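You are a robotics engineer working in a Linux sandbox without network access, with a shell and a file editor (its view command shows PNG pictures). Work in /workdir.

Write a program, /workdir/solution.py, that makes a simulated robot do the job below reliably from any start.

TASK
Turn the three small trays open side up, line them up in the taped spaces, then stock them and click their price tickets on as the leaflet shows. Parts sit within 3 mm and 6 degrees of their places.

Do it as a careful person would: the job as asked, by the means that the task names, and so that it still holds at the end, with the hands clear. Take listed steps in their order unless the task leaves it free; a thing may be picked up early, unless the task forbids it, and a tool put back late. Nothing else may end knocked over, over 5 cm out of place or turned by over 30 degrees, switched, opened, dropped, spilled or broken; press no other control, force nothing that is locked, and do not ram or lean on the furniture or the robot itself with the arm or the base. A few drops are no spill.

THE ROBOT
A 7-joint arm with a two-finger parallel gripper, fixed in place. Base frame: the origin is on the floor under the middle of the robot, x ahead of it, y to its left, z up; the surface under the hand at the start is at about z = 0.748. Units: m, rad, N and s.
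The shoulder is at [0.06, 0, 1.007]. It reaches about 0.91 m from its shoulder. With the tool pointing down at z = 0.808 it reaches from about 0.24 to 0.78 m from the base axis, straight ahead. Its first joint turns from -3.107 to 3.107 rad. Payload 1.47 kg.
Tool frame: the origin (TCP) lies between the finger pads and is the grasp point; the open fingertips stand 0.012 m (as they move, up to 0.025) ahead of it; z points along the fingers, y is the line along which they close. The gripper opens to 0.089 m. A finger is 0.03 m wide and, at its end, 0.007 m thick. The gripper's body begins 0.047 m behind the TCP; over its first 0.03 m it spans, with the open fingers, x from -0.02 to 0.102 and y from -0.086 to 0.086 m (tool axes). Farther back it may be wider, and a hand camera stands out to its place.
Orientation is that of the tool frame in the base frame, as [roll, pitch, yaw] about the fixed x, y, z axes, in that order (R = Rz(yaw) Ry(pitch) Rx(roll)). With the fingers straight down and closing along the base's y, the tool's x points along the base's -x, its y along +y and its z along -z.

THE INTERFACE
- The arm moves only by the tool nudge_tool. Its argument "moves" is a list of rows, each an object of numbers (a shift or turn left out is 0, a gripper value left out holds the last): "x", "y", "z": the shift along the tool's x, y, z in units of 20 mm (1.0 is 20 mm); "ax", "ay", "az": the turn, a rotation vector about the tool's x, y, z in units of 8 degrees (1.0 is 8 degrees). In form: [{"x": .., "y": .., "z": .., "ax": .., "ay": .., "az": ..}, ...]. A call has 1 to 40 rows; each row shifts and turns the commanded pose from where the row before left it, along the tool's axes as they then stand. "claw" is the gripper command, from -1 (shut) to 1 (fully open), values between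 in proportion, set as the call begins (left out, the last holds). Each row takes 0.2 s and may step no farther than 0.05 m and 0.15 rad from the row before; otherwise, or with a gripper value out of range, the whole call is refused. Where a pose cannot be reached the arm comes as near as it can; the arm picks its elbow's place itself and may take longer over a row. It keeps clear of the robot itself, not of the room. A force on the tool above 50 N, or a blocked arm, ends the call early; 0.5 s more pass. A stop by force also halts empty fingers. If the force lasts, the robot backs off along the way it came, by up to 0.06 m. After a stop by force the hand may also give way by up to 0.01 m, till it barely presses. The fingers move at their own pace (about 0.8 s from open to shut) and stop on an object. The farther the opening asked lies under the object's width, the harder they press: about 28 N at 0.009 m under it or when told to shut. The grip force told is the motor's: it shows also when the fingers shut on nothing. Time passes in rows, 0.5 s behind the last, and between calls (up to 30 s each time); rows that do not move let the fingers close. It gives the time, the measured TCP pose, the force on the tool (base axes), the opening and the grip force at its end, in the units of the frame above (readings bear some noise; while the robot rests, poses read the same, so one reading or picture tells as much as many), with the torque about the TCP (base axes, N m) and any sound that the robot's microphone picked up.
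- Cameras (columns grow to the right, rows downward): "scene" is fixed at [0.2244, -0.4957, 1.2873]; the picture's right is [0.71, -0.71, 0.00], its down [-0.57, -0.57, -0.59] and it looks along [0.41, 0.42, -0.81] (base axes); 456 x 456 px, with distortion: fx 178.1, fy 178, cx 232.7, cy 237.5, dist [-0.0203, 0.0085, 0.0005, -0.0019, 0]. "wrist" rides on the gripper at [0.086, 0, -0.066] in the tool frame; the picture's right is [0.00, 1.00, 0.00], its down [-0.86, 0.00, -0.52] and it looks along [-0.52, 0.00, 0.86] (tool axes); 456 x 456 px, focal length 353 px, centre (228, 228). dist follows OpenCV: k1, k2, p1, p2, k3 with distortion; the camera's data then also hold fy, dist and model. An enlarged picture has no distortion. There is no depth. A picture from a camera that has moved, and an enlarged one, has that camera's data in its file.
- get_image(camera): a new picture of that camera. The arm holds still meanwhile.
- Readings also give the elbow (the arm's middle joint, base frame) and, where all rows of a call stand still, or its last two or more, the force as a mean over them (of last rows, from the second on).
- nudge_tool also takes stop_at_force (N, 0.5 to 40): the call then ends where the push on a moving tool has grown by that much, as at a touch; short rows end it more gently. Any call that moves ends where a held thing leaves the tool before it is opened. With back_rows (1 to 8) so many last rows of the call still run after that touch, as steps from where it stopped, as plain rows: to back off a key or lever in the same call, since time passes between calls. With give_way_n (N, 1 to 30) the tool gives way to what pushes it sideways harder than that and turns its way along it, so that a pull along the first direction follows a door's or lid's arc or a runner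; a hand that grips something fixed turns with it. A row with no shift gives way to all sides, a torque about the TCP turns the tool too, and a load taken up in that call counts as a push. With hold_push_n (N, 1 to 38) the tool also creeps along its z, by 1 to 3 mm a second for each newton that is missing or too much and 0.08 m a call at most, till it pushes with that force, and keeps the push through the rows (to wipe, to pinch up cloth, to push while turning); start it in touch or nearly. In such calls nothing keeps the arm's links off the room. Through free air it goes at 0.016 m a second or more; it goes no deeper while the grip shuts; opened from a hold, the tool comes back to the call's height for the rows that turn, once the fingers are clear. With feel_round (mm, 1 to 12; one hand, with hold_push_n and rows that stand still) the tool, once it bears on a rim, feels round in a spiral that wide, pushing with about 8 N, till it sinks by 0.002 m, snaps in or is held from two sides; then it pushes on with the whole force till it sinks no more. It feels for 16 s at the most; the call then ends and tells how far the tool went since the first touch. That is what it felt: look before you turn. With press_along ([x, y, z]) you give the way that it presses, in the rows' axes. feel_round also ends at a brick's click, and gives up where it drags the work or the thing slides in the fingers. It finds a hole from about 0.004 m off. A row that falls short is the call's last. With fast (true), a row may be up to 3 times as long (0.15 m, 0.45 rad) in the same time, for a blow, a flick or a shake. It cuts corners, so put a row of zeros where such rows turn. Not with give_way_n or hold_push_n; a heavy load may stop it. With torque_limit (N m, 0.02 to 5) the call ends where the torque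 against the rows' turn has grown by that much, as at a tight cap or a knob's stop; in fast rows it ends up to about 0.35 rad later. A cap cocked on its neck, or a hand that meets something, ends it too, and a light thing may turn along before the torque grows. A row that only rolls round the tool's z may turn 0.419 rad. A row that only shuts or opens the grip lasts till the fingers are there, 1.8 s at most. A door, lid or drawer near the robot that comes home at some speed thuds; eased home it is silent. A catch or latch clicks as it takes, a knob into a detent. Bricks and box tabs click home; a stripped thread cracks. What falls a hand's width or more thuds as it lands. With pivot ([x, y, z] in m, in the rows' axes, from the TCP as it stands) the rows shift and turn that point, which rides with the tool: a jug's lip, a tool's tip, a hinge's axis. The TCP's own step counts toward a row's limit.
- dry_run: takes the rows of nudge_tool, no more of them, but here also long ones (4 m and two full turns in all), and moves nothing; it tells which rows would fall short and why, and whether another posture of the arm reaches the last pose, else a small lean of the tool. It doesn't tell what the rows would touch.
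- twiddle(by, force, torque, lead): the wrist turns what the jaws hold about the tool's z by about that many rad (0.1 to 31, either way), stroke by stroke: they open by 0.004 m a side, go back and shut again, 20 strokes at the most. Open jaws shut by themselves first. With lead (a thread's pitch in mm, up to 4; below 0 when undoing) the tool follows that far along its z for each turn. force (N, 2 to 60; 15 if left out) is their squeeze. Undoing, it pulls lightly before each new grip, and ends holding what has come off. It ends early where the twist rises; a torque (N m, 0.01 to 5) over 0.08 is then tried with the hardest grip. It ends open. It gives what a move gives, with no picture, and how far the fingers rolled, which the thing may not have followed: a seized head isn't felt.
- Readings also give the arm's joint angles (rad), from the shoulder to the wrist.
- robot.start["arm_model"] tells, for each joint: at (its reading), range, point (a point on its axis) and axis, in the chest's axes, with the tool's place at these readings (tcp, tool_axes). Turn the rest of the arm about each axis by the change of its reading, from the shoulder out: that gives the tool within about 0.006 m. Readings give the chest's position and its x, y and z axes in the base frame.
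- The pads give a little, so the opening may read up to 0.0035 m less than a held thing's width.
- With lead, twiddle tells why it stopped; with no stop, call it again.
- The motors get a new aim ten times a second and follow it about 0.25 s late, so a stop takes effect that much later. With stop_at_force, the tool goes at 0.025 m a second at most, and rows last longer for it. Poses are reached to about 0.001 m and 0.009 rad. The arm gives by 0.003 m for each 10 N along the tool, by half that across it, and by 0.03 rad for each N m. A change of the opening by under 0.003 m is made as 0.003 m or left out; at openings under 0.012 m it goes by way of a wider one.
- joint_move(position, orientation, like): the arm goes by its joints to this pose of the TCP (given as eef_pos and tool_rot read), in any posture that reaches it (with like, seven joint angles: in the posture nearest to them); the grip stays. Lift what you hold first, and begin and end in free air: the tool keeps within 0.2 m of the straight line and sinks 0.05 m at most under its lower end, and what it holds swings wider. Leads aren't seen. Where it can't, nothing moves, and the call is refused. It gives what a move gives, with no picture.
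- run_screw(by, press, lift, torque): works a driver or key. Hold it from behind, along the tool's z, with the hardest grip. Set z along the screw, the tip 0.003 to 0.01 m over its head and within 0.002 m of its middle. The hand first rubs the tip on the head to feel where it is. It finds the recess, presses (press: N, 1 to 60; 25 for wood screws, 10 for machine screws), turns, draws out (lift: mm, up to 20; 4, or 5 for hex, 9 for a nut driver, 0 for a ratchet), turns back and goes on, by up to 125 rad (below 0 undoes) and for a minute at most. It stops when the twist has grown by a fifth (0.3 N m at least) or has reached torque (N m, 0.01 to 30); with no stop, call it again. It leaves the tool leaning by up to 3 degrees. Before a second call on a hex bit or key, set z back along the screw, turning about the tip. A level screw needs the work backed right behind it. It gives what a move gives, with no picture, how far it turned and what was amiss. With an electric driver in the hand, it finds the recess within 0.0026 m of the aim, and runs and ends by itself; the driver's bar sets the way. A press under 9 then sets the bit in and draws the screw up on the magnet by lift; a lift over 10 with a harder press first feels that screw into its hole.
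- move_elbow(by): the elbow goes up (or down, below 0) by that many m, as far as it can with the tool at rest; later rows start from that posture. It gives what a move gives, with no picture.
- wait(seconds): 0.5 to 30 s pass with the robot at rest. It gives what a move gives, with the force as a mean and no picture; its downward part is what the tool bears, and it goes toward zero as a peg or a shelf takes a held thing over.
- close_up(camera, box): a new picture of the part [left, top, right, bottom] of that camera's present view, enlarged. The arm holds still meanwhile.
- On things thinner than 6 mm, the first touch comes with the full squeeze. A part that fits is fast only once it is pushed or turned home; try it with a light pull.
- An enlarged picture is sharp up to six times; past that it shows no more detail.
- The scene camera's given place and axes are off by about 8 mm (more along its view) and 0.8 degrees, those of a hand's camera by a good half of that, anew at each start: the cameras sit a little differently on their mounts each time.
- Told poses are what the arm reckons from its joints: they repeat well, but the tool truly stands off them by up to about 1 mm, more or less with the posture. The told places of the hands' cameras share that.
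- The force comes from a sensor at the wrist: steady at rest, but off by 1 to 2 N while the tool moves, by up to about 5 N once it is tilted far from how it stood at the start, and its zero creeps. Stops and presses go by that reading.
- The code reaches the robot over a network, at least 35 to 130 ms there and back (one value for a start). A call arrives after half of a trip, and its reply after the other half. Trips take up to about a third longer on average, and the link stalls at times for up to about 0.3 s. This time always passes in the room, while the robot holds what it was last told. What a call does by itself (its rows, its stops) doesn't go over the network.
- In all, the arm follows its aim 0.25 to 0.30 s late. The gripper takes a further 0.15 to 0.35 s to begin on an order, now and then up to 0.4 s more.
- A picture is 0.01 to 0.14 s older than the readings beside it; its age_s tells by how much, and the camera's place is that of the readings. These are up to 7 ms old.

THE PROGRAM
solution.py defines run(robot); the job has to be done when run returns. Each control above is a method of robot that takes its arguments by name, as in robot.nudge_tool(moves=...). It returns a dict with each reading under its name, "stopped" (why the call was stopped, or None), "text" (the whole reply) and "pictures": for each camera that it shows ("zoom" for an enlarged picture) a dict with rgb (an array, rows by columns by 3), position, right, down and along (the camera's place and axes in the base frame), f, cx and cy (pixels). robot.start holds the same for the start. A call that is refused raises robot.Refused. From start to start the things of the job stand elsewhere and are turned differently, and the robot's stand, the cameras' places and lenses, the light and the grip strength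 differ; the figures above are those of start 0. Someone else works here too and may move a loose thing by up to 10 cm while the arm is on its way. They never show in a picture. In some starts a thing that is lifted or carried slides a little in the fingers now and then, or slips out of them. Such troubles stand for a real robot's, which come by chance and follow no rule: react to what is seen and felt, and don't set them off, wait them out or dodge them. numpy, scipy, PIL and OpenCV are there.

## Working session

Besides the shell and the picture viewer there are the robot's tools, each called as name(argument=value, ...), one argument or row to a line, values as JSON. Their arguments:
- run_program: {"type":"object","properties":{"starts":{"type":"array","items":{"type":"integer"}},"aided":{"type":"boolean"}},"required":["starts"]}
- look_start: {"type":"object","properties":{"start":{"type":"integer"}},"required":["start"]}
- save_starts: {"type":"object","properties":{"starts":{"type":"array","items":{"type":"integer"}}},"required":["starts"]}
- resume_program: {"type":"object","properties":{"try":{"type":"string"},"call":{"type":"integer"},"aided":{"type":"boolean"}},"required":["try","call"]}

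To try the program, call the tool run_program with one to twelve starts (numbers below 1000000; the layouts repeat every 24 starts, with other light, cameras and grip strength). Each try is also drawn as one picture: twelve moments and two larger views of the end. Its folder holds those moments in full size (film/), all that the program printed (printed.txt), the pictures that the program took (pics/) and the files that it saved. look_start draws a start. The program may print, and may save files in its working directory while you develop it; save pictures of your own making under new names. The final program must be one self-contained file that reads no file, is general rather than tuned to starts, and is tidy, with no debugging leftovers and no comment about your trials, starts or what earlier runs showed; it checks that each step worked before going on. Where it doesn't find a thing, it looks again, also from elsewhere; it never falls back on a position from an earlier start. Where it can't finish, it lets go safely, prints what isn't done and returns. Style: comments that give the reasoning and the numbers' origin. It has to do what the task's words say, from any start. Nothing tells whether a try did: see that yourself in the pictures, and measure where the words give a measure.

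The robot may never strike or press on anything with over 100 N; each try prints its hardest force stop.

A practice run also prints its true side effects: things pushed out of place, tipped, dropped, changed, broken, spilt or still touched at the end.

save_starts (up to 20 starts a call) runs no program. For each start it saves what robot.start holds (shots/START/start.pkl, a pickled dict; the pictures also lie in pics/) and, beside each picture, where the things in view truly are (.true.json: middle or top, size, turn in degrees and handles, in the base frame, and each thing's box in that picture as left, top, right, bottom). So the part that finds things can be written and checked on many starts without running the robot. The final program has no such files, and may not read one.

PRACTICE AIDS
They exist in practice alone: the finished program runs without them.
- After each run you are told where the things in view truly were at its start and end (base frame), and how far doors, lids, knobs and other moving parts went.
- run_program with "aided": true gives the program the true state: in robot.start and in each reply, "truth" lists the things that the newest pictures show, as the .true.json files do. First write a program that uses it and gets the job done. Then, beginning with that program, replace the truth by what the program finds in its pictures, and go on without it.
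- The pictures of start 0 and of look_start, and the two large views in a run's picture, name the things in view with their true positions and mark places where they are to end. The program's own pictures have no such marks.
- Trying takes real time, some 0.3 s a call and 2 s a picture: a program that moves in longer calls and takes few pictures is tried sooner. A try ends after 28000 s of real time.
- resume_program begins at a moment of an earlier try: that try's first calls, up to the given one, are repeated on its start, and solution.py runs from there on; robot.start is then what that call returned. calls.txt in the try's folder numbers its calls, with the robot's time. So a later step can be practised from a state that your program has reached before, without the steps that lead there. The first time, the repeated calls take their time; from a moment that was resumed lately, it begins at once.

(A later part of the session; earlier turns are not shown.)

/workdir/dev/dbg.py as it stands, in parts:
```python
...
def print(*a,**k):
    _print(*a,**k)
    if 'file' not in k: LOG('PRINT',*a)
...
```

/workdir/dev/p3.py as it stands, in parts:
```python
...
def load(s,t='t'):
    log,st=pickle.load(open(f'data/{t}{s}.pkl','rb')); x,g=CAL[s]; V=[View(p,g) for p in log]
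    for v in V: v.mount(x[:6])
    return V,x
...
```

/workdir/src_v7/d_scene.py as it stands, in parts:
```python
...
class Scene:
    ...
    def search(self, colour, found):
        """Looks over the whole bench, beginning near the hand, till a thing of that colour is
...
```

```bash
cd /workdir && python - <<'E'
import glob,re,numpy as np
rows=[]
for f in glob.glob('runs/05[0-7]_*/trace.txt')+glob.glob('runs/06[23]_*/trace.txt'):
    for l in open(f):
        m=re.search(r'\[([^\]]*)\] F.* q\[([^\]]*)\]',l)
        q=[float(x) for x in m.group(2).split()]; p=[float(x) for x in m.group(1).split()]
        rows.append((q[3],f,l.strip()))
q=np.array([r[0] for r in rows]); print({round(v,1):int((np.abs(q-v)<0.05).sum()) for v in np.arange(2.2,3.1,0.1)})
for r in rows:
    if r[0]>=2.7 and '057_start59' not in r[1]: print(r[1][5:17],r[2][:150])
E
grep -h REFUSED runs/05[0-7]_*/log.txt runs/06*/log.txt | cut -c1-140 | sort | uniq | head -50; python -c "
import pickle;print(pickle.load(open('/workdir/shots/0/start.pkl','rb'))['arm_model']['range'])"
```

```text
{np.float64(2.2): 4254, np.float64(2.3): 4962, np.float64(2.4): 6318, np.float64(2.5): 5882, np.float64(2.6): 2141, np.float64(2.7): 1464, np.float64(2.8): 868, np.float64(2.9): 676, np.float64(3.0): 677}
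051_start10/ 87 t130.1 nudge [399.3 -60.5 843.2] F[ 0.2 -0.2 -0.5] gap 88.8 0.1 q[-0.2 -0.2  0.1  2.7  0.   0.7 -0.5] 2
051_start10/ 88 t131.8 nudge [399.6 -60.3 831.3] F[ 0.2  0.2 -0.2] gap 88.8 0.0 q[-0.2 -0.2  0.1  2.7  0.   0.7 -0.5] 5
051_start10/ 89 t132.8 nudge [399.9 -60.7 828.4] F[-1.9  0.7  6.5] gap 89.1 0.5 q[-0.2 -0.2  0.1  2.7  0.   0.6 -0.5] 2
051_start10/ 90 t134.3 nudge [369.4 -55.1 828.3] F[1.1 0.  5.3] gap 89.1 0.7 q[-0.3 -0.3  0.1  2.8  0.   0.6 -0.2] 4
051_start10/ 91 t135.5 nudge [367.8 -54.4 898.4] F[ 0.2  0.2 -0.4] gap 88.8 0.0 q[-0.3 -0.5  0.1  2.7  0.1  0.9 -0.2] 3
051_start10/ 109 t169.2 nudge [322.  -54.6 906. ] F[ 0.   0.5 -1. ] gap 2.7 25.5 q[-0.1 -0.8 -0.1  2.9 -0.1  0.9  1.4] 13
051_start10/ 110 t171.0 nudge [322.  -54.6 823.6] F[-0.3  0.3 -1. ] gap 2.7 25.3 q[-0.1 -0.6 -0.1  3.  -0.1  0.5  1.4] 6
051_start10/ 111 t174.3 nudge [321.9 -54.9 803.1] F[-0.2  0.5  0.6] gap 2.7 24.8 q[-0.1 -0.5 -0.2  3.1 -0.1  0.4  1.4] 12
051_start10/ 112 t175.5 nudge [321.9 -54.9 802. ] F[-0.1  0.2 -0.3] gap 15.9 0.1 q[-0.1 -0.5 -0.2  3.1 -0.1  0.4  1.4] 1
051_start10/ 113 t177.2 nudge [311.4 -55.2 871.8] F[ 0.1  0.1 -0.2] gap 15.9 0.1 q[-0.1 -0.8 -0.1  3.  -0.1  0.8  1.4] 5
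051_start10/ 114 t179.1 nudge [311.5 -55.2 871.6] F[ 0.   0.2 -0.5] gap 88.3 0.0 q[-0.1 -0.8 -0.1  3.  -0.1  0.8  1.4] 1
051_start10/ 128 t206.1 nudge [321.8 183.2 905.3] F[ 0.2  0.5 -1.3] gap 2.7 24.8 q[ 0.4 -0.6  0.3  2.7  0.1  0.8  2.2] 13
051_start10/ 129 t207.9 nudge [321.9 183.1 823.9] F[-0.2  0.2 -1.1] gap 2.7 25.0 q[ 0.3 -0.3  0.3  2.9  0.   0.5  2.2] 6
051_start10/ 130 t211.0 nudge [321.3 182.9 802.5] F[ 0.   0.3 -1. ] gap 2.7 24.8 q[ 0.3 -0.2  0.4  2.9 -0.   0.4  2.2] 12
051_start10/ 131 t212.5 nudge [321.5 182.9 802.5] F[ 0.   0.3 -0.5] gap 15.9 0.0 q[ 0.3 -0.2  0.4  2.9 -0.   0.4  2.2] 1
051_start10/ 132 t214.1 nudge [311.4 182.6 871.8] F[ 0.   0.1 -0.8] gap 15.9 0.1 q[ 0.4 -0.5  0.3  2.8  0.1  0.7  2.2] 5
051_start10/ 133 t216.2 nudge [311.6 182.7 871.8] F[ 0.1  0.2 -0.7] gap 88.8 0.1 q[ 0.4 -0.5  0.3  2.8  0.1  0.7  2.2] 1
051_start10/ 331 t530.4 nudge [399.3 -55.1 836.1] F[ 0.5  0.7 -0.9] gap 39.2 16.4 q[-0.2 -0.2  0.   2.7  0.   0.7 -0.2] 11
051_start10/ 332 t532.9 nudge [399.2 -54.9 818.7] F[ 0.4  0.7 -0.6] gap 39.2 16.1 q[-0.2 -0.1  0.   2.7  0.   0.6 -0.2] 9
051_start10/ 333 t534.5 nudge [399.2 -54.9 818.8] F[ 0.4  0.5 -0.3] gap 64.5 0.0 q[-0.2 -0.1  0.   2.7  0.   0.6 -0.2] 1
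051_start10/ 334 t535.7 nudge [398.8 -55.  835.4] F[ 0.3  0.6 -0.3] gap 64.5 0.0 q[-0.2 -0.2  0.   2.7  0.   0.7 -0.2] 3
051_start10/ 353 t566.2 nudge [398.8   3.8 835.9] F[ 0.4  0.6 -0.5] gap 39.2 16.1 q[-0.2 -0.2  0.2  2.7  0.1  0.7 -0. ] 11
051_start10/ 354 t568.7 nudge [399.2   3.9 818.6] F[ 0.3  0.6 -0.2] gap 39.2 15.9 q[-0.2 -0.2  0.2  2.7  0.   0.6 -0. ] 9
051_start10/ 355 t569.9 nudge [399.2   3.9 818.6] F[ 0.5  0.4 -0.2] gap 43.5 0.0 q[-0.2 -0.2  0.2  2.7  0.1  0.6 -0. ] 1
051_start10/ 356 t571.2 nudge [399.    3.8 835.8] F[ 0.3  0.4 -0.6] gap 43.5 0.0 q[-0.2 -0.2  0.2  2.7  0.1  0.7 -0. ] 3
051_start10/ 895 t1400.0 nudge [381.8 -32.6 886.6] F[-0.4  0.3  0.4] gap 44.0 0.1 q[-0.1 -0.4 -0.   2.7 -0.   0.9 -0. ] 1
051_start10/ 896 t1404.1 nudge [382.  -32.2 818.2] F[-0.1  0.2  0.4] gap 44.0 0.1 q[-0.1 -0.2 -0.   2.7 -0.   0.6 -0. ] 17
051_start10/ 897 t1405.3 nudge [382.  -32.2 818.4] F[-0.1  0.   0.4] gap 39.2 15.9 q[-0.1 -0.2 -0.   2.7 -0.   0.6 -0. ] 1
051_start10/ 898 t1406.8 nudge [382.  -32.6 835.6] F[-0.2  0.5 -0.3] gap 39.2 15.4 q[-0.1 -0.3 -0.   2.7 -0.   0.7 -0. ] 4
051_start10/ 929 t1452.5 nudge [274.  183.2 875.3] F[ 0.  -0.1 -0.1] gap 4.1 25.5 q[ 0.3 -0.6  0.4  2.8  0.3  0.9 -1.1] 12
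051_start10/ 930 t1453.8 joint [274.2 183.7 875.7] F[0.1 0.  0. ] gap 4.1 25.5 q[ 0.6 -0.5  0.1  2.8  0.   0.9 -0.9] 0
051_start10/ 931 t1454.9 nudge [274.3 183.4 841.8] F[ 0.  -0.1  0. ] gap 4.1 25.4 q[ 0.6 -0.4  0.1  2.9  0.1  0.7 -0.9] 2
051_start10/ 932 t1457.1 nudge [274.3 183.9 801.7] F[0.  0.1 0. ] gap 4.1 25.2 q[ 0.6 -0.3  0.1  2.9  0.   0.5 -0.9] 8
051_start10/ 933 t1458.4 nudge [274.4 183.8 796.9] F[0.  0.3 0.2] gap 4.1 25.4 q[ 0.6 -0.3  0.1  2.9  0.   0.5 -0.9] 3
051_start10/ 934 t1459.2 nudge [274.3 183.7 795.9] F[0.4 0.  0.4] gap 4.1 25.8 q[ 0.6 -0.3  0.1  2.9  0.   0.5 -0.9] 1
051_start10/ 935 t1460.1 nudge [274.6 183.5 793.5] F[ 1.  -0.6  0.1] gap 4.1 25.7 q[ 0.6 -0.3  0.1  2.9  0.   0.5 -0.9] 1
051_start10/ 936 t1461.0 nudge [274.6 183.4 792.6] F[ 0.4 -0.2  0. ] gap 4.1 25.7 q[ 0.6 -0.3  0.1  2.9  0.   0.5 -0.9] 1
051_start10/ 937 t1461.8 nudge [274.8 183.6 792.5] F[-0.2  0.   2.6] gap 4.1 25.3 q[ 0.6 -0.3  0.1  2.9  0.   0.5 -0.9] 1
051_start10/ 938 t1462.7 nudge [275.  183.7 792.4] F[-1.9 -1.6  8.7] gap 4.1 25.0 q[ 0.6 -0.3  0.1  2.9  0.   0.5 -0.9] 1
051_start10/ 939 t1463.5 nudge [275.1 183.8 792.2] F[-2.4 -0.6 10.8] gap 4.1 25.6 q[ 0.6 -0.3  0.1  2.9  0.   0.5 -0.9] 1
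051_start10/ 940 t1464.4 nudge [275.1 183.8 792.1] F[-1.9 -3.5 15.9] gap 4.1 25.7 q[ 0.6 -0.3  0.1  2.9  0.   0.5 -0.9] 1
051_start10/ 941 t1465.2 nudge [275.1 183.8 792.1] F[-2.  -2.4 17.8] gap 4.1 25.8 q[ 0.6 -0.3  0.1  2.9  0.   0.5 -0.9] 1
051_start10/ 942 t1466.1 nudge [275.1 183.3 790.9] F[-4.2 -4.1 21.7] gap 4.1 26.0 q[ 0.6 -0.3  0.1  2.9  0.   0.5 -0.9] 1
051_start10/ 943 t1466.9 nudge [275.1 183.3 790.9] F[-3.8 -3.8 23.5] gap 4.1 25.3 q[ 0.6 -0.3  0.1  2.9  0.   0.5 -0.9] 1
051_start10/ 944 t1468.2 nudge [275.  183.3 790.9] F[ 3.5  2.7 -7.7] gap 4.1 25.4 q[ 0.6 -0.3  0.1  2.9  0.   0.5 -0.9] 3
051_start10/ 945 t1469.0 nudge [275.1 183.3 790.9] F[0.7 0.5 0.1] gap 4.1 25.5 q[ 0.6 -0.3  0.1  2.9  0.   0.5 -0.9] 1
051_start10/ 946 t1470.5 nudge [275.1 183.3 790.9] F[ 0.  -0.3  0.3] gap 28.1 0.0 q[ 0.6 -0.3  0.1  2.9  0.   0.5 -0.9] 1
051_start10/ 947 t1471.8 nudge [274.3 183.6 808. ] F[ 0.4 -0.1  0. ] gap 28.1 0.1 q[ 0.6 -0.3  0.1  2.9  0.   0.6 -0.9] 3
051_start10/ 948 t1473.2 nudge [274.1 183.9 876.1] F[-0.1 -0.3 -0.1] gap 28.1 0.0 q[ 0.6 -0.5  0.1  2.8  0.   0.9 -0.9] 4
051_start10/ 949 t1474.9 nudge [274.2 183.9 876. ] F[ 0.  -0.2 -0.2] gap 88.8 0.1 q[ 0.6 -0.5  0.1  2.8  0.   0.9 -0.9] 1
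051_start10/ 1178 t1854.7 nudge [277.7  46.9 872. ] F[-0.1 -0.3  0.6] gap 4.1 25.4 q[ 0.6 -0.9 -0.5  3.  -0.4  1.1  2.1] 16
051_start10/ 1179 t1855.9 nudge [277.8  46.9 872.1] F[ 0.  -0.3  0.3] gap 24.0 0.1 q[ 0.6 -0.9 -0.5  3.  -0.4  1.1  2.1] 1
051_start10/ 1180 t1857.0 wait [277.8  46.9 872.1] F[ 0.  -0.3  0.4] gap 24.0 0.0 q[ 0.6 -0.9 -0.5  3.  -0.4  1.1  2.1] 0
051_start10/ 1181 t1859.9 nudge [277.3  46.7 972.1] F[ 0.2 -0.1  0.7] gap 24.0 0.0 q[ 0.7 -1.  -0.3  2.7 -0.3  1.4  2.1] 11
051_start10/ 1182 t1861.8 nudge [277.4  46.7 972.1] F[ 0.2 -0.4  0.8] gap 88.3 0.1 q[ 0.7 -1.  -0.3  2.7 -0.3  1.4  2.1] 1
051_start10/ 1301 t2033.3 joint [223.9 121.8 889.5] F[ 0.7 -1.1  0.9] gap 88.3 0.0 q[ 0.1 -0.7  0.5  2.8  0.3  1.3  0.7] 0
051_start10/ 1303 t2035.6 nudge [292.5  46.3 876.4] F[ 0.8 -0.1  0.6] gap 88.3 0.1 q[ 0.  -0.9  0.2  3.   0.2  0.9  0.1] 8
051_start10/ 1305 t2036.7 nudge [292.6  46.6 858.8] F[ 0.5 -0.1  0.8] gap 88.3 0.0 q[ 0.  -0.9  0.2  3.1  0.2  0.8  0.1] 1
051_start10/ 1306 t2040.1 nudge [293.   46.8 811.9] F[ 0.7 -0.2  0.9] gap 88.3 0.0 q[ 0.  -0.7  0.3  3.1  0.3  0.6  0.1] 17 stopped in row 14: the force on the too
051_start10/ 1307 t2041.2 wait [292.5  45.8 812.1] F[0.7 0.1 0.7] gap 88.3 0.1 q[ 0.  -0.7  0.3  3.1  0.3  0.6  0.1] 0
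051_start10/ 1308 t2044.1 nudge [288.1  46.2 912.9] F[0.5 0.1 0.4] gap 88.3 0.0 q[ 0.  -1.   0.2  3.   0.2  1.1  0.1] 11
051_start10/ 1309 t2046.6 joint [287.1  48.9 906.1] F[ 0.5 -0.2  0.4] gap 88.3 0.0 q[-0.1 -1.   0.4  3.   0.4  1.1  1. ] 0
051_start10/ 1311 t2050.3 nudge [288.4  50.4 894.6] F[0.7 0.2 0.8] gap 88.3 0.1 q[-0.3 -1.1  0.5  3.   0.5  1.1  1.9] 15
051_start10/ 1313 t2054.3 nudge [293.1  46.5 876.1] F[ 0.8 -0.2  0.5] gap 88.3 0.2 q[-0.3 -1.   0.6  3.   0.6  1.   2.9] 16
051_start10/ 1315 t2055.3 nudge [292.1  46.4 859.3] F[ 0.6 -0.2  1. ] gap 88.3 0.1 q[-0.3 -1.   0.7  3.   0.6  1.   2.9] 1
051_start10/ 1316 t2058.9 nudge [291.9  46.4 809.9] F[0.6 0.  0.7] gap 88.3 0.1 q[-0.1 -0.7  0.5  3.1  0.5  0.6  3.1] 17
051_start10/ 1317 t2060.0 wait [292.   46.3 810.1] F[0.5 0.  0.8] gap 88.3 0.0 q[-0.1 -0.7  0.5  3.1  0.5  0.6  3.1] 0
051_start10/ 1318 t2062.8 nudge [287.3  46.3 910.7] F[ 0.6 -0.1  0.7] gap 88.3 0.2 q[-0.3 -1.1  0.5  2.9  0.5  1.1  3. ] 11
051_start10/ 1319 t2065.4 joint [277.8  35.2 926. ] F[0.5 0.3 0.7] gap 88.3 0.1 q[ 0.3 -1.1 -0.1  3.  -0.2  1.2  1.9] 0
051_start10/ 1320 t2067.4 joint [293.   46.3 875.6] F[0.6 0.  0.6] gap 88.3 0.1 q[ 1.  -1.2 -0.8  3.  -0.8  1.2  0.9] 0
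051_start10/ 1322 t2068.5 nudge [292.8  46.4 859.2] F[ 0.7 -0.2  0.6] gap 88.3 0.0 q[ 0.9 -1.1 -0.8  3.  -0.9  1.2  0.9] 1
051_start10/ 1323 t2072.5 nudge [291.9  46.5 790.5] F[0.6 0.  0.8] gap 88.3 0.1 q[ 1.  -0.9 -1.1  3.1 -1.2  0.8  1. ] 17
051_start10/ 1324 t2074.5 nudge [291.8  46.5 790.5] F[ 0.6 -0.1  0.5] gap 69.9 16.9 q[ 1.  -0.9 -1.1  3.1 -1.2  0.8  1. ] 1
051_start10/ 1325 t2076.0 nudge [292.2  46.8 807.6] F[ 0.6 -0.1  0.2] gap 69.9 16.5 q[ 1.  -0.9 -1.   3.1 -1.1  0.9  1. ] 4
051_start10/ 1326 t2077.6 nudge [291.7  46.4 875.2] F[ 0.6 -0.1  0.3] gap 69.9 16.7 q[ 0.9 -1.2 -0.8  3.  -0.8  1.2  0.9] 5
051_start10/ 1403 t2202.2 nudge [281.   21.7 873.3] F[1.3 0.  0.5] gap 4.1 25.3 q[ 0.6 -0.9 -0.5  3.  -0.5  1.1  2. ] 17
051_start10/ 1404 t2203.7 nudge [281.   22.4 873.2] F[ 1.3 -0.1  0.5] gap 24.0 0.1 q[ 0.6 -0.9 -0.5  3.  -0.5  1.1  2. ] 1
051_start10/ 1405 t2204.8 wait [281.   22.4 873.2] F[ 1.3 -0.1  0.6] gap 24.0 0.0 q[ 0.6 -0.9 -0.5  3.  -0.5  1.1  2. ] 0
051_start10/ 1406 t2207.7 nudge [281.2  22.3 973.3] F[ 0.9 -0.2  0.5] gap 24.0 0.2 q[ 0.6 -1.  -0.4  2.7 -0.3  1.4  2. ] 11
051_start10/ 1407 t2209.3 nudge [281.2  22.4 973.5] F[ 0.9 -0.1  0.6] gap 88.8 0.0 q[ 0.6 -1.  -0.4  2.7 -0.3  1.4  2. ] 1
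051_start10/ 1431 t2240.1 joint [280.5  21.6 875.1] F[ 1.1 -0.1  0.8] gap 88.8 0.1 q[ 0.1 -0.8 -0.   3.  -0.   1.   1.7] 0
051_start10/ 1432 t2242.0 nudge [280.6  21.7 875.2] F[1.3 0.  0.9] gap 27.5 0.1 q[ 0.1 -0.8 -0.   3.  -0.   1.   1.7] 1
051_start10/ 1434 t2243.0 nudge [280.2  21.5 858.5] F[1.5 0.  0.8] gap 27.5 0.1 q[ 0.1 -0.8 -0.   3.  -0.   0.9  1.7] 1
051_start10/ 1435 t2247.1 nudge [280.6  22.1 790.9] F[ 1.2 -0.1  0.9] gap 27.5 0.0 q[ 0.1 -0.5 -0.   3.1 -0.   0.6  1.7] 17
051_start10/ 1436 t2248.5 nudge [280.6  22.1 791. ] F[1.4 0.  0.9] gap 4.1 25.4 q[ 0.1 -0.5 -0.   3.1 -0.   0.6  1.7] 1
051_start10/ 1437 t2250.0 nudge [280.8  21.4 807.5] F[ 1.1 -0.1  0.5] gap 4.1 25.6 q[ 0.1 -0.6 -0.   3.1 -0.   0.7  1.7] 4
051_start10/ 1438 t2251.6 nudge [280.   21.7 875.4] F[1.4 0.  0.2] gap 4.1 25.2 q[ 0.1 -0.9 -0.   3.  -0.   1.   1.7] 5
051_start10/ 1440 t2253.2 nudge [274.4 -54.8 875.3] F[1.4 0.3 0.5] gap 4.1 25.8 q[-0.1 -0.9 -0.2  3.  -0.2  1.   1.5] 4
051_start10/ 1441 t2254.3 nudge [274.2 -54.5 841. ] F[ 1.1 -0.2  0.8] gap 4.1 25.4 q[-0.1 -0.8 -0.2  3.  -0.2  0.9  1.5] 2
051_start10/ 1442 t2256.5 nudge [274.6 -54.3 801.6] F[ 1.  -0.1  0.7] gap 4.1 25.4 q[-0.1 -0.6 -0.2  3.1 -0.2  0.6  1.5] 8
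051_start10/ 1443 t2257.8 nudge [275.  -54.4 796.2] F[ 1.  -0.1  0.7] gap 4.1 25.7 q[-0.1 -0.6 -0.2  3.1 -0.2  0.6  1.5] 3
051_start10/ 1444 t2258.6 nudge [274.9 -54.4 795.3] F[ 1.2 -0.1  0.6] gap 4.1 25.6 q[-0.1 -0.6 -0.2  3.1 -0.2  0.6  1.5] 1
051_start10/ 1445 t2259.5 nudge [274.6 -54.4 792.9] F[1.4 0.  0.5] gap 4.1 25.6 q[-0.1 -0.5 -0.2  3.1 -0.2  0.6  1.5] 1
051_start10/ 1446 t2260.3 nudge [274.9 -54.3 792.5] F[1.2 0.  0.7] gap 4.1 26.0 q[-0.1 -0.5 -0.2  3.1 -0.2  0.6  1.5] 1
051_start10/ 1447 t2261.2 nudge [275.4 -54.5 792.4] F[-0.1  0.5  6.9] gap 4.1 25.4 q[-0.1 -0.5 -0.2  3.1 -0.2  0.6  1.5] 1
051_start10/ 1448 t2262.1 nudge [275.5 -54.5 792.1] F[-0.4 -0.1  8.7] gap 4.1 26.0 q[-0.1 -0.5 -0.2  3.1 -0.2  0.6  1.5] 1
051_start10/ 1449 t2262.9 nudge [275.6 -54.6 792.1] F[-1.9  3.6 15. ] gap 4.1 25.8 q[-0.1 -0.5 -0.2  3.1 -0.2  0.6  1.4] 1
051_start10/ 1450 t2263.8 nudge [275.6 -54.6 792. ] F[-3.   0.1 17.2] gap 4.1 25.6 q[-0.1 -0.5 -0.2  3.1 -0.2  0.6  1.5] 1
051_start10/ 1451 t2264.6 nudge [275.6 -54.5 792. ] F[-4.4  0.3 20.4] gap 4.1 25.4 q[-0.1 -0.5 -0.2  3.1 -0.2  0.6  1.5] 1
051_start10/ 1452 t2265.5 nudge [275.2 -54.6 791. ] F[-3.5  3.6 23.4] gap 4.1 25.7 q[-0.1 -0.5 -0.2  3.1 -0.2  0.6  1.5] 1
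051_start10/ 1453 t2266.3 nudge [275.2 -54.6 791. ] F[-4.1  3.4 25.2] gap 4.1 25.7 q[-0.1 -0.5 -0.2  3.1 -0.2  0.6  1.5] 1
051_start10/ 1454 t2267.6 nudge [275.1 -54.6 791. ] F[ 5.6 -1.3 -8.3] gap 4.1 25.8 q[-0.1 -0.5 -0.2  3.1 -0.2  0.6  1.5] 3
051_start10/ 1455 t2268.4 nudge [275.2 -54.6 791. ] F[ 1.6 -0.1  0.7] gap 4.1 25.3 q[-0.1 -0.5 -0.2  3.1 -0.2  0.6  1.5] 1
051_start10/ 1456 t2269.9 nudge [275.2 -54.6 791. ] F[ 1.3 -0.1  1. ] gap 28.1 0.0 q[-0.1 -0.5 -0.2  3.1 -0.2  0.6  1.5] 1
051_start10/ 1457 t2271.2 nudge [274.5 -54.5 807.2] F[ 1.1 -0.1  0.9] gap 28.1 0.1 q[-0.1 -0.6 -0.2  3.1 -0.2  0.7  1.5] 3
051_start10/ 1458 t2272.6 nudge [274.  -54.5 875.6] F[ 1.5 -0.3  0.8] gap 28.1 0.1 q[-0.1 -0.9 -0.2  3.  -0.2  1.   1.5] 4
051_start10/ 1459 t2274.3 nudge [274.2 -54.5 875.4] F[1.5 0.1 0.8] gap 88.8 0.0 q[-0.1 -0.9 -0.2  3.  -0.2  1.   1.5] 1
051_start10/ 1460 t2275.8 joint [285.4 -63.  910.7] F[ 1.5 -0.6  0.7] gap 88.8 0.0 q[-0.1 -0.6  0.   2.7 -0.2  1.3  2.1] 0
054_start17/ 91 t135.4 nudge [373.5 -56.  906. ] F[ 0.3  0.1 -0.8] gap 2.9 25.1 q[-0.1 -0.6 -0.1  2.8 -0.   0.8  1.4] 13
054_start17/ 92 t137.2 nudge [373.6 -55.6 824. ] F[ 0.1  0.  -0.7] gap 2.9 24.9 q[-0.1 -0.3 -0.1  2.9 -0.   0.4  1.4] 6
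054_start17/ 93 t140.3 nudge [372.8 -55.7 805.4] F[-0.2  0.1  0.6] gap 2.9 25.8 q[-0.1 -0.3 -0.2  2.9 -0.   0.4  1.4] 12 stopped in row 12: the force on the tool c
054_start17/ 94 t141.5 nudge [372.8 -55.6 804.8] F[ 0.1 -0.1  0.1] gap 16.0 0.0 q[-0.1 -0.3 -0.1  2.9 -0.   0.4  1.4] 1
054_start17/ 95 t143.1 nudge [362.7 -55.8 875. ] F[ 0.1  0.  -0.1] gap 16.0 0.0 q[-0.1 -0.5 -0.1  2.9 -0.   0.7  1.4] 5
054_start17/ 96 t144.9 nudge [362.8 -55.8 874.9] F[-0.1  0.2 -0.1] gap 88.3 0.0 q[-0.1 -0.5 -0.1  2.9 -0.   0.7  1.4] 1
054_start17/ 112 t172.8 nudge [373.5 182.4 824.3] F[-0.1  0.4 -0.8] gap 2.9 24.8 q[ 0.3 -0.2  0.2  2.7 -0.1  0.5  2.2] 6
054_start17/ 113 t175.8 nudge [373.9 182.3 803.8] F[0.4 0.9 1.1] gap 2.9 25.2 q[ 0.3 -0.1  0.2  2.7 -0.2  0.4  2.3] 12
054_start17/ 114 t177.0 nudge [372.8 181.6 802.4] F[0.4 0.2 0. ] gap 16.0 0.1 q[ 0.3 -0.1  0.2  2.7 -0.1  0.4  2.2] 1
054_start17/ 115 t178.7 nudge [363.3 182.5 872.5] F[0.1 0.3 0. ] gap 16.0 0.1 q[ 0.4 -0.3  0.2  2.7 -0.   0.6  2.1] 5
054_start17/ 116 t180.3 nudge [363.4 182.7 871.6] F[0.  0.3 0.1] gap 88.8 0.1 q[ 0.4 -0.3  0.2  2.7 -0.   0.6  2.1] 1
051_start12/ 93 t145.4 nudge [370.4  -3.8 905. ] F[-0.1  0.5 -0.3] gap 2.7 25.3 q[-0.  -0.6 -0.   2.8  0.   0.8  1.6] 13
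051_start12/ 94 t147.3 nudge [370.4  -3.3 822.8] F[-0.2  0.1 -0.5] gap 2.7 25.2 q[-0.  -0.4 -0.   2.9  0.   0.4  1.5] 6
< truncated lines 123-4037 >
...[ 356.3 -167.5  836.9] F[-0.1  0.7  0.8] gap 18.0 0.1 q[-0.6 -0.3  0.1  2.9  0.4  0.4  0.8] 2
063_start125 210 t337.4 nudge [ 364.8 -168.1  805.7] F[-0.1  0.2  0.5] gap 18.0 0.0 q[-0.6 -0.2  0.1  2.8  0.5  0.3  0.7] 9
063_start125 211 t339.5 nudge [ 364.4 -168.4  805.8] F[0.8 0.6 2.3] gap 3.2 25.0 q[-0.6 -0.2  0.1  2.9  0.5  0.3  0.7] 1
063_start125 212 t348.1 nudge [ 320.  -154.9  806. ] F[0.1 0.8 2.2] gap 2.7 25.1 q[-0.5 -0.3  0.   3.   0.5  0.3  0.6] 40
063_start125 213 t350.2 nudge [ 320.1 -154.9  806.1] F[0.1 0.4 0.2] gap 18.0 0.1 q[-0.6 -0.3  0.   3.   0.5  0.3  0.6] 1
063_start125 214 t351.8 nudge [ 302.8 -154.6  874.1] F[0.  0.6 0.3] gap 18.0 0.0 q[-0.7 -0.7  0.1  3.   0.3  0.7  0.7] 5
063_start125 215 t353.4 nudge [ 303.3 -155.   873.8] F[0.1 0.2 0.6] gap 88.5 0.0 q[-0.7 -0.7  0.1  3.   0.3  0.7  0.7] 1
062_start100 63 t101.3 nudge [ 369.3 -153.3  827.5] F[1.4 0.3 7.2] gap 89.3 0.6 q[-0.5 -0.2  0.1  2.7  0.   0.6 -0.5] 4
062_start100 76 t119.6 nudge [369.5  95.  827.5] F[0.6 1.4 4.4] gap 89.3 0.5 q[ 0.2 -0.2  0.1  2.8  0.   0.6  0.3] 5
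062_start100 77 t120.8 nudge [366.9  94.2 898.3] F[-0.1 -0.1 -0.2] gap 88.9 0.0 q[ 0.2 -0.4  0.1  2.7  0.   0.9  0.3] 3
062_start100 83 t130.5 nudge [371.4  99.8 843. ] F[-0.4  0.   0.1] gap 88.9 0.2 q[ 0.2 -0.3  0.1  2.7  0.   0.7  0.2] 2
062_start100 84 t132.2 nudge [371.5  99.9 830.8] F[-0.3 -0.3 -0.4] gap 88.9 0.0 q[ 0.2 -0.2  0.1  2.7  0.   0.6  0.2] 5
062_start100 85 t133.2 nudge [371.9 100.  827.4] F[-1.5 -0.7  4.7] gap 89.3 0.4 q[ 0.2 -0.2  0.1  2.7  0.   0.6  0.2] 2
062_start100 86 t134.1 nudge [372.1 100.1 827.3] F[-2.7 -1.2  7.6] gap 89.3 0.1 q[ 0.2 -0.2  0.1  2.7  0.   0.6  0.2] 1
062_start100 87 t135.1 nudge [370.5  95.8 827.5] F[0.7 0.9 4.8] gap 89.3 0.3 q[ 0.2 -0.2  0.1  2.7  0.   0.6  0.3] 2
062_start100 88 t136.3 nudge [368.3  95.  898.3] F[-0.1 -0.3  0.2] gap 88.9 0.0 q[ 0.2 -0.4  0.1  2.7  0.   0.9  0.3] 3
062_start100 94 t145.9 nudge [372.5  99.1 843.1] F[-0.3 -0.1  0. ] gap 88.9 0.1 q[ 0.2 -0.3  0.1  2.7  0.   0.7  0.2] 2
062_start100 95 t147.5 nudge [372.   99.3 831. ] F[ 0.  -0.1  0.3] gap 88.9 0.1 q[ 0.2 -0.2  0.1  2.7  0.   0.6  0.2] 5
062_start100 96 t148.6 nudge [372.2  99.2 827.5] F[-2.  -0.6  5.9] gap 89.3 0.0 q[ 0.2 -0.2  0.1  2.7  0.   0.6  0.2] 2
062_start100 97 t149.4 nudge [372.5  99.2 827.4] F[-2.8 -0.8  7.8] gap 89.3 0.3 q[ 0.2 -0.2  0.1  2.7  0.   0.6  0.2] 1
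062_start100 98 t150.5 nudge [370.   96.1 827.5] F[0.2 1.7 5.2] gap 89.3 0.6 q[ 0.2 -0.2  0.1  2.7  0.   0.6  0.3] 2
062_start100 99 t151.7 nudge [368.2  94.6 898.5] F[ 0.1 -0.1  0.4] gap 88.9 0.2 q[ 0.2 -0.4  0.1  2.7  0.   0.9  0.3] 3
062_start100 107 t162.4 nudge [372.6  99.1 843.3] F[-0.3 -0.5  0.2] gap 88.9 0.1 q[ 0.2 -0.3  0.1  2.7  0.   0.7  0.2] 2
062_start100 108 t164.0 nudge [371.9  99.2 831.5] F[-0.1 -0.4  0.1] gap 88.9 0.0 q[ 0.2 -0.2  0.1  2.7  0.   0.7  0.2] 5
062_start100 109 t165.1 nudge [372.2  99.4 827.3] F[-1.1 -0.7  4.4] gap 88.9 0.4 q[ 0.2 -0.2  0.1  2.7  0.   0.6  0.2] 2
062_start100 110 t165.9 nudge [372.4  99.5 827.3] F[-2.8 -1.2  7.7] gap 89.3 0.2 q[ 0.2 -0.2  0.1  2.7  0.   0.6  0.2] 1
062_start100 111 t166.9 nudge [370.7  96.5 827.2] F[0.5 1.7 6.3] gap 89.3 0.6 q[ 0.2 -0.2  0.1  2.7  0.   0.6  0.3] 2
062_start100 112 t168.2 nudge [368.5  94.8 898. ] F[ 0.  -0.6  0.2] gap 88.9 0.0 q[ 0.2 -0.4  0.1  2.7  0.   0.9  0.3] 3
062_start100 118 t177.8 nudge [371.7  98.3 843.3] F[-0.2 -0.3  0. ] gap 88.9 0.0 q[ 0.2 -0.3  0.1  2.7  0.   0.7  0.2] 2
062_start100 119 t179.4 nudge [371.8  98.6 831.1] F[-0.2 -0.3 -0.1] gap 88.9 0.1 q[ 0.2 -0.2  0.1  2.7  0.   0.6  0.2] 5
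062_start100 120 t180.4 nudge [372.4  98.8 827.5] F[-1.1 -0.7  4.3] gap 88.9 0.1 q[ 0.2 -0.2  0.1  2.7  0.   0.6  0.2] 2
062_start100 121 t181.2 nudge [372.8  98.9 827.4] F[-2.7 -1.2  7.4] gap 89.3 0.6 q[ 0.2 -0.2  0.1  2.7  0.   0.6  0.2] 1
062_start100 122 t182.3 nudge [370.9  96.2 827.4] F[1.5 0.6 6.8] gap 89.3 1.0 q[ 0.2 -0.2  0.1  2.7  0.   0.6  0.3] 2
062_start100 123 t183.5 nudge [368.   94.7 898.8] F[-0.2 -0.4  0. ] gap 88.9 0.2 q[ 0.2 -0.4  0.1  2.7  0.   0.9  0.3] 3
062_start100 129 t193.2 nudge [371.2  97.9 843.5] F[-0.2 -0.4 -0.1] gap 88.9 0.0 q[ 0.2 -0.3  0.1  2.7  0.   0.7  0.2] 2
062_start100 130 t194.8 nudge [371.8  98.  831.3] F[-0.1 -0.2 -0.2] gap 88.9 0.3 q[ 0.2 -0.2  0.1  2.7  0.   0.6  0.2] 5
062_start100 131 t195.9 nudge [371.8  97.7 827.3] F[-1.6 -0.8  4.8] gap 88.9 0.1 q[ 0.2 -0.2  0.1  2.7  0.   0.6  0.2] 2
062_start100 132 t196.7 nudge [372.   97.8 827.3] F[-2.8 -1.4  7.5] gap 89.3 0.4 q[ 0.2 -0.2  0.1  2.7  0.   0.6  0.2] 1
062_start100 133 t197.6 nudge [370.8  96.6 827.5] F[0.4 0.6 6.9] gap 89.3 0.1 q[ 0.2 -0.2  0.1  2.7  0.   0.6  0.3] 1
062_start100 134 t198.8 nudge [367.9  94.7 898.3] F[ 0.  -0.5 -0.3] gap 88.9 0.0 q[ 0.2 -0.4  0.1  2.7  0.   0.9  0.3] 3
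062_start100 152 t235.3 nudge [325.   96.1 819.7] F[-0.4 -0.3 -0.8] gap 2.7 24.9 q[ 0.3 -0.5  0.1  3.   0.   0.5  1.9] 16
062_start100 154 t238.1 nudge [324.8  96.2 801.6] F[-0.9 -0.5  1.4] gap 2.7 25.1 q[ 0.3 -0.4  0.1  3.  -0.   0.4  2. ] 10
062_start100 155 t239.3 nudge [324.7  96.1 801.3] F[-0.1 -0.5 -0.1] gap 16.0 0.0 q[ 0.3 -0.4  0.1  3.  -0.   0.4  2. ] 1
062_start100 156 t241.0 nudge [315.3  96.4 870.8] F[-0.1 -0.3 -0.4] gap 16.0 0.1 q[ 0.3 -0.7  0.1  3.   0.   0.7  1.9] 5
062_start100 157 t242.9 nudge [315.4  96.4 870.7] F[-0.1 -0.4 -0.3] gap 88.9 0.1 q[ 0.3 -0.7  0.1  3.   0.   0.7  1.9] 1
062_start100 201 t321.8 nudge [ 324.5 -143.1  819.5] F[ 0.3 -0.4 -0.8] gap 2.7 24.8 q[-0.3 -0.4 -0.3  2.9 -0.1  0.5  1.1] 16
062_start100 203 t324.6 nudge [ 323.7 -143.3  801.5] F[ 0.4 -0.4  0.3] gap 2.7 25.0 q[-0.3 -0.3 -0.3  3.  -0.   0.4  1. ] 10
062_start100 204 t325.8 nudge [ 324.  -143.4  801.1] F[ 0.1 -0.4  0. ] gap 16.0 0.0 q[-0.3 -0.3 -0.3  2.9 -0.   0.4  1. ] 1
062_start100 205 t327.4 nudge [ 314.  -143.   870.2] F[ 0.1 -0.3 -0.1] gap 16.0 0.0 q[-0.4 -0.6 -0.2  2.9 -0.1  0.7  1.1] 5
062_start100 206 t329.1 nudge [ 314.2 -143.1  870.4] F[ 0.  -0.4 -0.1] gap 88.2 0.0 q[-0.4 -0.6 -0.2  2.9 -0.1  0.7  1.1] 1
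062_start109 76 t119.2 nudge [408.8  -0.7 831.6] F[0.  0.3 0.1] gap 88.8 0.0 q[-0.  -0.2  0.   2.7  0.   0.6 -0.3] 5
062_start109 77 t120.2 nudge [408.9  -0.5 828.3] F[-2.   0.1  5.9] gap 89.3 0.2 q[-0.  -0.2  0.   2.7  0.   0.6 -0.3] 2
062_start109 78 t121.0 nudge [409.8  -0.5 828.2] F[-3.3  0.3  9.2] gap 89.3 0.4 q[-0.  -0.2  0.   2.7  0.   0.6 -0.3] 1
062_start109 79 t122.4 nudge [371.3  -5.2 828.3] F[1.  0.6 7.7] gap 89.3 0.7 q[-0.1 -0.3  0.1  2.8  0.   0.6 -0. ] 4
062_start109 80 t123.8 nudge [368.4  -4.6 898.9] F[ 0.4  0.8 -0.1] gap 88.8 0.1 q[-0.1 -0.5  0.1  2.7  0.   0.9  0. ] 3
062_start109 85 t133.5 joint [374.3  -5.4 898.5] F[ 0.1  0.5 -0.5] gap 88.8 0.0 q[-0.  -0.4  0.   2.7  0.   0.9 -0. ] 0
062_start109 86 t134.5 nudge [373.8  -5.5 843.4] F[ 0.   0.5 -1.1] gap 88.8 0.0 q[-0.  -0.3  0.   2.8  0.   0.7 -0. ] 2
062_start109 87 t136.1 nudge [374.4  -5.5 831.3] F[ 0.3  0.2 -0.6] gap 88.8 0.0 q[-0.  -0.3  0.   2.8  0.   0.7 -0. ] 5
062_start109 88 t137.1 nudge [374.5  -5.6 828.3] F[-2.   0.   6.4] gap 89.3 0.0 q[-0.  -0.3  0.   2.8  0.   0.6 -0. ] 2
062_start109 89 t137.9 nudge [371.4  -4.8 828.3] F[1.8 0.1 4.9] gap 89.3 0.3 q[-0.  -0.3  0.   2.8  0.   0.6 -0. ] 1
062_start109 90 t139.1 nudge [368.8  -4.5 899.2] F[ 0.4  0.8 -0.1] gap 88.8 0.0 q[-0.  -0.5  0.   2.7  0.   0.9 -0. ] 3
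062_start109 111 t176.6 nudge [325.6  -4.9 820.1] F[ 0.4  0.9 -1. ] gap 2.9 24.5 q[ 0.  -0.6 -0.   3.1 -0.   0.5  1.6] 16
062_start109 113 t179.3 nudge [325.9  -5.  802. ] F[ 0.1  0.2 -0.8] gap 2.9 25.2 q[ 0.  -0.5 -0.   3.1 -0.   0.4  1.6] 10
062_start109 114 t180.5 nudge [325.8  -5.  801.9] F[ 0.   0.3 -0.6] gap 16.1 0.0 q[ 0.  -0.5 -0.   3.1 -0.   0.4  1.6] 1
062_start109 115 t182.1 nudge [315.4  -5.3 870.6] F[ 0.2  0.1 -0.9] gap 16.1 0.1 q[ 0.  -0.8 -0.   3.  -0.   0.8  1.6] 5
062_start109 116 t183.7 nudge [315.4  -5.2 871. ] F[ 0.1  0.2 -0.8] gap 88.3 0.0 q[ 0.  -0.8 -0.   3.  -0.   0.8  1.6] 1
062_start109 133 t216.1 nudge [326.2 234.3 819.7] F[ 0.5  0.5 -1.2] gap 2.9 24.6 q[ 0.5 -0.2  0.2  2.7 -0.1  0.5  2.4] 16
062_start109 135 t218.8 nudge [325.7 234.  801.5] F[0.  0.4 0.4] gap 2.9 25.7 q[ 0.5 -0.1  0.2  2.7 -0.2  0.4  2.5] 10
062_start109 136 t220.0 nudge [325.8 233.9 801.5] F[ 0.2  0.4 -0.5] gap 16.1 0.1 q[ 0.5 -0.1  0.2  2.7 -0.2  0.4  2.5] 1
062_start109 137 t221.6 nudge [315.8 233.4 870.7] F[-0.1  0.3 -0.7] gap 16.1 0.0 q[ 0.6 -0.3  0.2  2.7 -0.   0.7  2.4] 5
062_start109 138 t223.4 nudge [316.  233.5 870.7] F[-0.1  0.2 -0.7] gap 88.3 0.0 q[ 0.6 -0.3  0.2  2.7 -0.   0.7  2.4] 1
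062_start109 159 t261.0 nudge [ 326.7 -242.1  818.9] F[-0.5  0.2 -1.9] gap 2.9 24.9 q[-0.5 -0.1 -0.3  2.7  0.1  0.5  0.7] 16
062_start109 161 t263.9 nudge [ 326.9 -242.2  804.7] F[ 0.1  0.2 -0.4] gap 2.9 24.5 q[-0.5 -0.1 -0.3  2.7  0.2  0.4  0.6] 10 stopped in row 10: the force on the to
062_start109 162 t265.0 nudge [ 326.6 -241.9  804.4] F[ 0.1  0.  -0.7] gap 16.1 0.1 q[-0.5 -0.1 -0.3  2.7  0.2  0.4  0.6] 1
062_start109 163 t266.6 nudge [ 317.  -241.9  873.7] F[-0.2  0.3 -0.9] gap 16.1 0.1 q[-0.5 -0.3 -0.3  2.7  0.   0.7  0.8] 5
062_start109 164 t268.3 nudge [ 317.1 -242.   874.1] F[-0.1  0.2 -0.8] gap 88.8 0.1 q[-0.5 -0.3 -0.3  2.7  0.   0.7  0.8] 1
062_start114 94 t144.0 nudge [426.1 -55.4 819.1] F[ 0.  -0.1 -1.3] gap 2.9 25.2 q[ 0.  -0.1 -0.2  2.7  0.   0.4  1.4] 16
062_start114 96 t146.7 nudge [426.4 -55.9 801.6] F[ 0.7 -0.6  0.9] gap 2.9 25.1 q[ 0.  -0.1 -0.2  2.7  0.   0.3  1.4] 10
062_start114 97 t148.0 nudge [425.5 -55.1 800.6] F[ 0.  -0.4 -0.3] gap 16.0 0.0 q[ 0.  -0.1 -0.2  2.7  0.   0.3  1.4] 1
062_start114 98 t149.6 nudge [415.8 -54.8 870.4] F[-0.5 -0.3 -0.2] gap 16.0 0.1 q[-0.  -0.3 -0.2  2.7 -0.   0.6  1.4] 5
062_start114 99 t151.5 nudge [416.2 -55.  870.3] F[ 0.  -0.2 -0.3] gap 89.0 0.1 q[-0.  -0.3 -0.2  2.7 -0.   0.6  1.4] 1
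[1012 t1505 cpu65] REFUSED [ 0.  -0.6  0.8  2.4  0.1  1.1  1.3] [-0.1 -0.8  1.2  2.5 -0.1  1.1  2.4]
[1016 t1478 cpu100] REFUSED [ 0.5 -0.5  0.7  2.3 -0.1  1.3  2. ] [ 0.1 -0.8  1.4  2.4  0.1  1.3  2.6]
[1041 t1522 cpu66] REFUSED [ 0.5 -0.5  0.8  2.4 -0.1  1.3  2.6] [ 0.1 -0.8  1.4  2.4  0.1  1.3  2.6]
[1085 t1547 cpu70] REFUSED [ 0.2 -0.6  0.7  2.3  0.   1.3  2.4] [-0.5 -1.1  1.3  2.4  0.5  1.3  2.4]
[1101 t1556 cpu92] REFUSED [ 0.6 -0.5  0.8  2.3 -0.1  1.3  2.6] [ 0.1 -0.8  1.4  2.4  0.1  1.3  2.6]
[1103 t1668 cpu83] REFUSED [-0.3 -0.9 -0.3  2.3  0.3  1.4 -0.6] [-0.6 -1.   0.3  2.3  0.3  1.4  0.4]
[1105 t1670 cpu83] REFUSED [-0.5 -0.9  0.2  2.3  0.2  1.4  0.5] [-1.  -1.1  0.8  2.2  0.3  1.5  1.4]
[1111 t1561 cpu63] REFUSED [-0.2 -0.4  0.4  2.4 -0.1  1.5  2.4] [-1.1 -0.9  0.8  2.5  0.7  1.5  2.6]
[1113 t1632 cpu72] REFUSED [-0.  -0.4  0.9  2.3  0.   1.1  1.4] [-0.2 -0.6  1.3  2.4 -0.2  1.1  2.5]
[1127 t1585 cpu63] REFUSED [-0.2 -0.4  0.6  2.5 -0.1  1.5  2.2] [-1.2 -0.9  0.8  2.5  0.7  1.5  2.6]
[1139 t1638 cpu97] REFUSED [ 0.4 -0.4  0.8  2.3 -0.2  1.3  2.5] [-0.1 -0.8  1.4  2.5  0.   1.2  2.6]
[1175 t1672 cpu107] REFUSED [ 0.5 -0.5  0.8  2.4 -0.1  1.3  2.5] [ 0.1 -0.8  1.4  2.4  0.1  1.3  2.6]
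[1192 t1746 cpu79] REFUSED [ 0.2 -0.4  0.6  2.3 -0.1  1.1  1.4] [-0.2 -0.6  1.3  2.4 -0.2  1.1  2.5]
[1225 t1736 cpu108] REFUSED [ 0.3 -0.5  0.8  2.4  0.2  1.3  0.5] [ 0.2 -0.7  1.1  2.4  0.1  1.3  1.6]
[1227 t1738 cpu108] REFUSED [ 0.3 -0.5  1.   2.4 -0.   1.3  1.7] [ 0.1 -0.8  1.4  2.4  0.1  1.3  2.6]
[1245 t1948 cpu99] REFUSED [-0.1 -0.5  1.   2.4  0.1  1.   1.3] [-0.2 -0.8  1.4  2.5 -0.1  1.   2.5]
[1255 t1960 cpu99] REFUSED [ 0.1 -0.6  0.7  2.3  0.2  1.   1.3] [-0.4 -1.   1.5  2.3  0.3  1.1  2.2]
[1266 t1975 cpu99] REFUSED [-0.1 -0.6  0.8  2.5  0.1  1.   1.8] [-0.4 -0.8  1.2  2.5  0.2  1.1  2.6]
[1292 t1879 cpu86] REFUSED [ 0.5 -0.5  0.8  2.4 -0.1  1.3  2.6] [ 0.1 -0.8  1.4  2.4  0.1  1.3  2.6]
[1302 t2033 cpu106] REFUSED [ 0.1 -0.7  0.5  2.8  0.3  1.3  0.7] [-0.5 -1.1  0.8  3.   0.8  1.2 -0.4]
[1310 t2047 cpu107] REFUSED [-0.1 -1.   0.4  3.   0.4  1.1  1. ] [-0.3 -1.1  0.6  3.   0.6  1.1  1.9]
[1312 t2050 cpu107] REFUSED [-0.3 -1.1  0.5  3.   0.5  1.1  1.9] [-0.5 -1.1  0.8  3.   0.8  1.1  2.8]
[1351 t2125 cpu80] REFUSED [ 0.4 -0.4  0.8  2.3 -0.2  1.3  2.5] [-0.1 -0.8  1.4  2.5  0.   1.2  2.6]
[1590 t2468 cpu93] REFUSED [ 0.  -0.6  1.   2.5  0.2  1.1  1.4] [-0.1 -0.8  1.4  2.5  0.   1.2  2.6]
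[1631 t2525 cpu127] REFUSED [ 0.1 -0.3  0.5  2.3  0.4  1.   0.2] [-0.2 -0.7  1.   2.3  0.4  1.1  1.2]
[1633 t2527 cpu127] REFUSED [-0.1 -0.6  0.9  2.3  0.3  1.   1.3] [-0.4 -1.   1.5  2.4  0.3  1.1  2.2]
[1638 t2277 cpu90] REFUSED [-0.5 -0.9 -0.2  2.3  0.1  1.2 -0.6] [-1.  -1.   0.4  2.2  0.2  1.3  0.3]
[1644 t2541 cpu127] REFUSED [-0.1 -0.6  0.8  2.5  0.1  1.   1.7] [-0.3 -0.8  1.2  2.5  0.2  1.1  2.6]
[1647 t2544 cpu127] REFUSED [-0.2 -0.7  1.1  2.6  0.   1.1  2.7] [ 0.3 -0.7  0.6  2.5 -0.   1.2  1.6]
[1710 t2428 cpu116] REFUSED [ 0.5 -0.5  0.7  2.3 -0.1  1.3  2. ] [ 0.1 -0.8  1.4  2.4  0.1  1.3  2.6]
[1721 t2626 cpu173] REFUSED [-0.  -0.5  0.8  2.4  0.1  1.1  1.3] [-0.1 -0.8  1.2  2.5 -0.1  1.1  2.4]
[1730 t2674 cpu129] REFUSED [ 0.1 -0.5  1.   2.4  0.1  1.3  1.5] [ 0.1 -0.6  1.3  2.5 -0.1  1.3  2.6]
[1749 t2674 cpu178] REFUSED [-0.1 -0.4  0.7  2.1  0.4  1.2  0.4] [-0.2 -0.7  1.1  2.2  0.4  1.2  1.3]
[1751 t2676 cpu178] REFUSED [ 0.  -0.5  1.   2.3  0.1  1.1  1.5] [-0.4 -1.   1.5  2.4  0.3  1.1  2.2]
[1864 t2866 cpu189] REFUSED [ 0.3 -0.3  0.3  2.3  0.4  1.   0.3] [ 0.  -0.7  0.9  2.4  0.3  1.   1.4]
[1866 t2868 cpu189] REFUSED [ 0.1 -0.6  0.9  2.4  0.2  0.9  1.4] [-0.2 -1.   1.5  2.5  0.1  0.9  2.5]
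[1911 t2793 cpu131] REFUSED [ 0.2 -0.4  0.6  2.4  0.3  1.3  0.5] [ 0.1 -0.6  1.1  2.4  0.2  1.3  1.6]
[1913 t2796 cpu131] REFUSED [ 0.2 -0.5  1.   2.4  0.1  1.3  1.6] [ 0.1 -0.8  1.4  2.4  0.1  1.3  2.6]
[2028 t2800 cpu114] REFUSED [-0.5 -0.9 -0.2  2.3  0.1  1.2 -0.6] [-0.9 -1.   0.4  2.2  0.2  1.3  0.3]
[280 t418 cpu25] REFUSED [ 0.7  0.5  0.2  2.1  1.5 -0.8 -0.3] [ 1.   0.1 -0.1  3.1  0.9 -1.1  0. ]
[287 t435 cpu32] REFUSED [ 0.  -0.4  0.8  2.3  0.   1.1  1.4] [-0.2 -0.6  1.3  2.4 -0.2  1.1  2.5]
[310 t466 cpu33] REFUSED [ 0.  -0.4  0.8  2.3  0.   1.1  1.4] [-0.2 -0.6  1.3  2.4 -0.2  1.1  2.5]
[331 t489 cpu31] REFUSED [-0.6 -0.7  1.   2.1  0.5  1.4  1.3] [-0.7 -1.1  1.3  2.2  0.5  1.3  2.3]
[342 t506 cpu29] REFUSED [-0.1 -0.6  0.8  2.5  0.1  1.   1.8] [-0.4 -0.8  1.2  2.5  0.1  1.1  2.6]
[349 t536 cpu36] REFUSED [-0.2 -0.6  1.   2.3  0.2  1.   1.2] [-0.5 -0.9  1.5  2.4  0.1  0.9  2.2]
[365 t544 cpu40] REFUSED [-0.  -0.4  0.8  2.3  0.   1.1  1.4] [-0.2 -0.6  1.3  2.4 -0.2  1.1  2.5]
[444 t649 cpu52] REFUSED [ 0.2 -0.4  0.6  2.3 -0.1  1.1  1.4] [-0.2 -0.6  1.3  2.4 -0.2  1.1  2.5]
[480 t711 cpu35] REFUSED [-2.6 -1.3  1.9  0.8 -2.6 -1.4  1.4] [ 0.2  0.4 -0.   1.8 -0.6  1.1 -1.1]
[513 t759 cpu41] REFUSED [ 0.3 -0.4  0.7  2.4 -0.5  1.   1.7] [-0.3 -0.8  1.3  2.5 -0.2  0.9  2.4]
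[515 t747 cpu60] REFUSED [ 0.1 -0.4  0.7  2.3 -0.   1.   1.4] [-0.3 -0.7  1.5  2.4 -0.2  1.   2.6]
[[-3.05433, 3.05433], [-2.02458, 2.05949], [-3.05433, 3.05433], [-0.05236, 3.15905], [-3.05433, 3.05433], [-1.65806, 3.10669], [-3.05433, 3.05433]]
```

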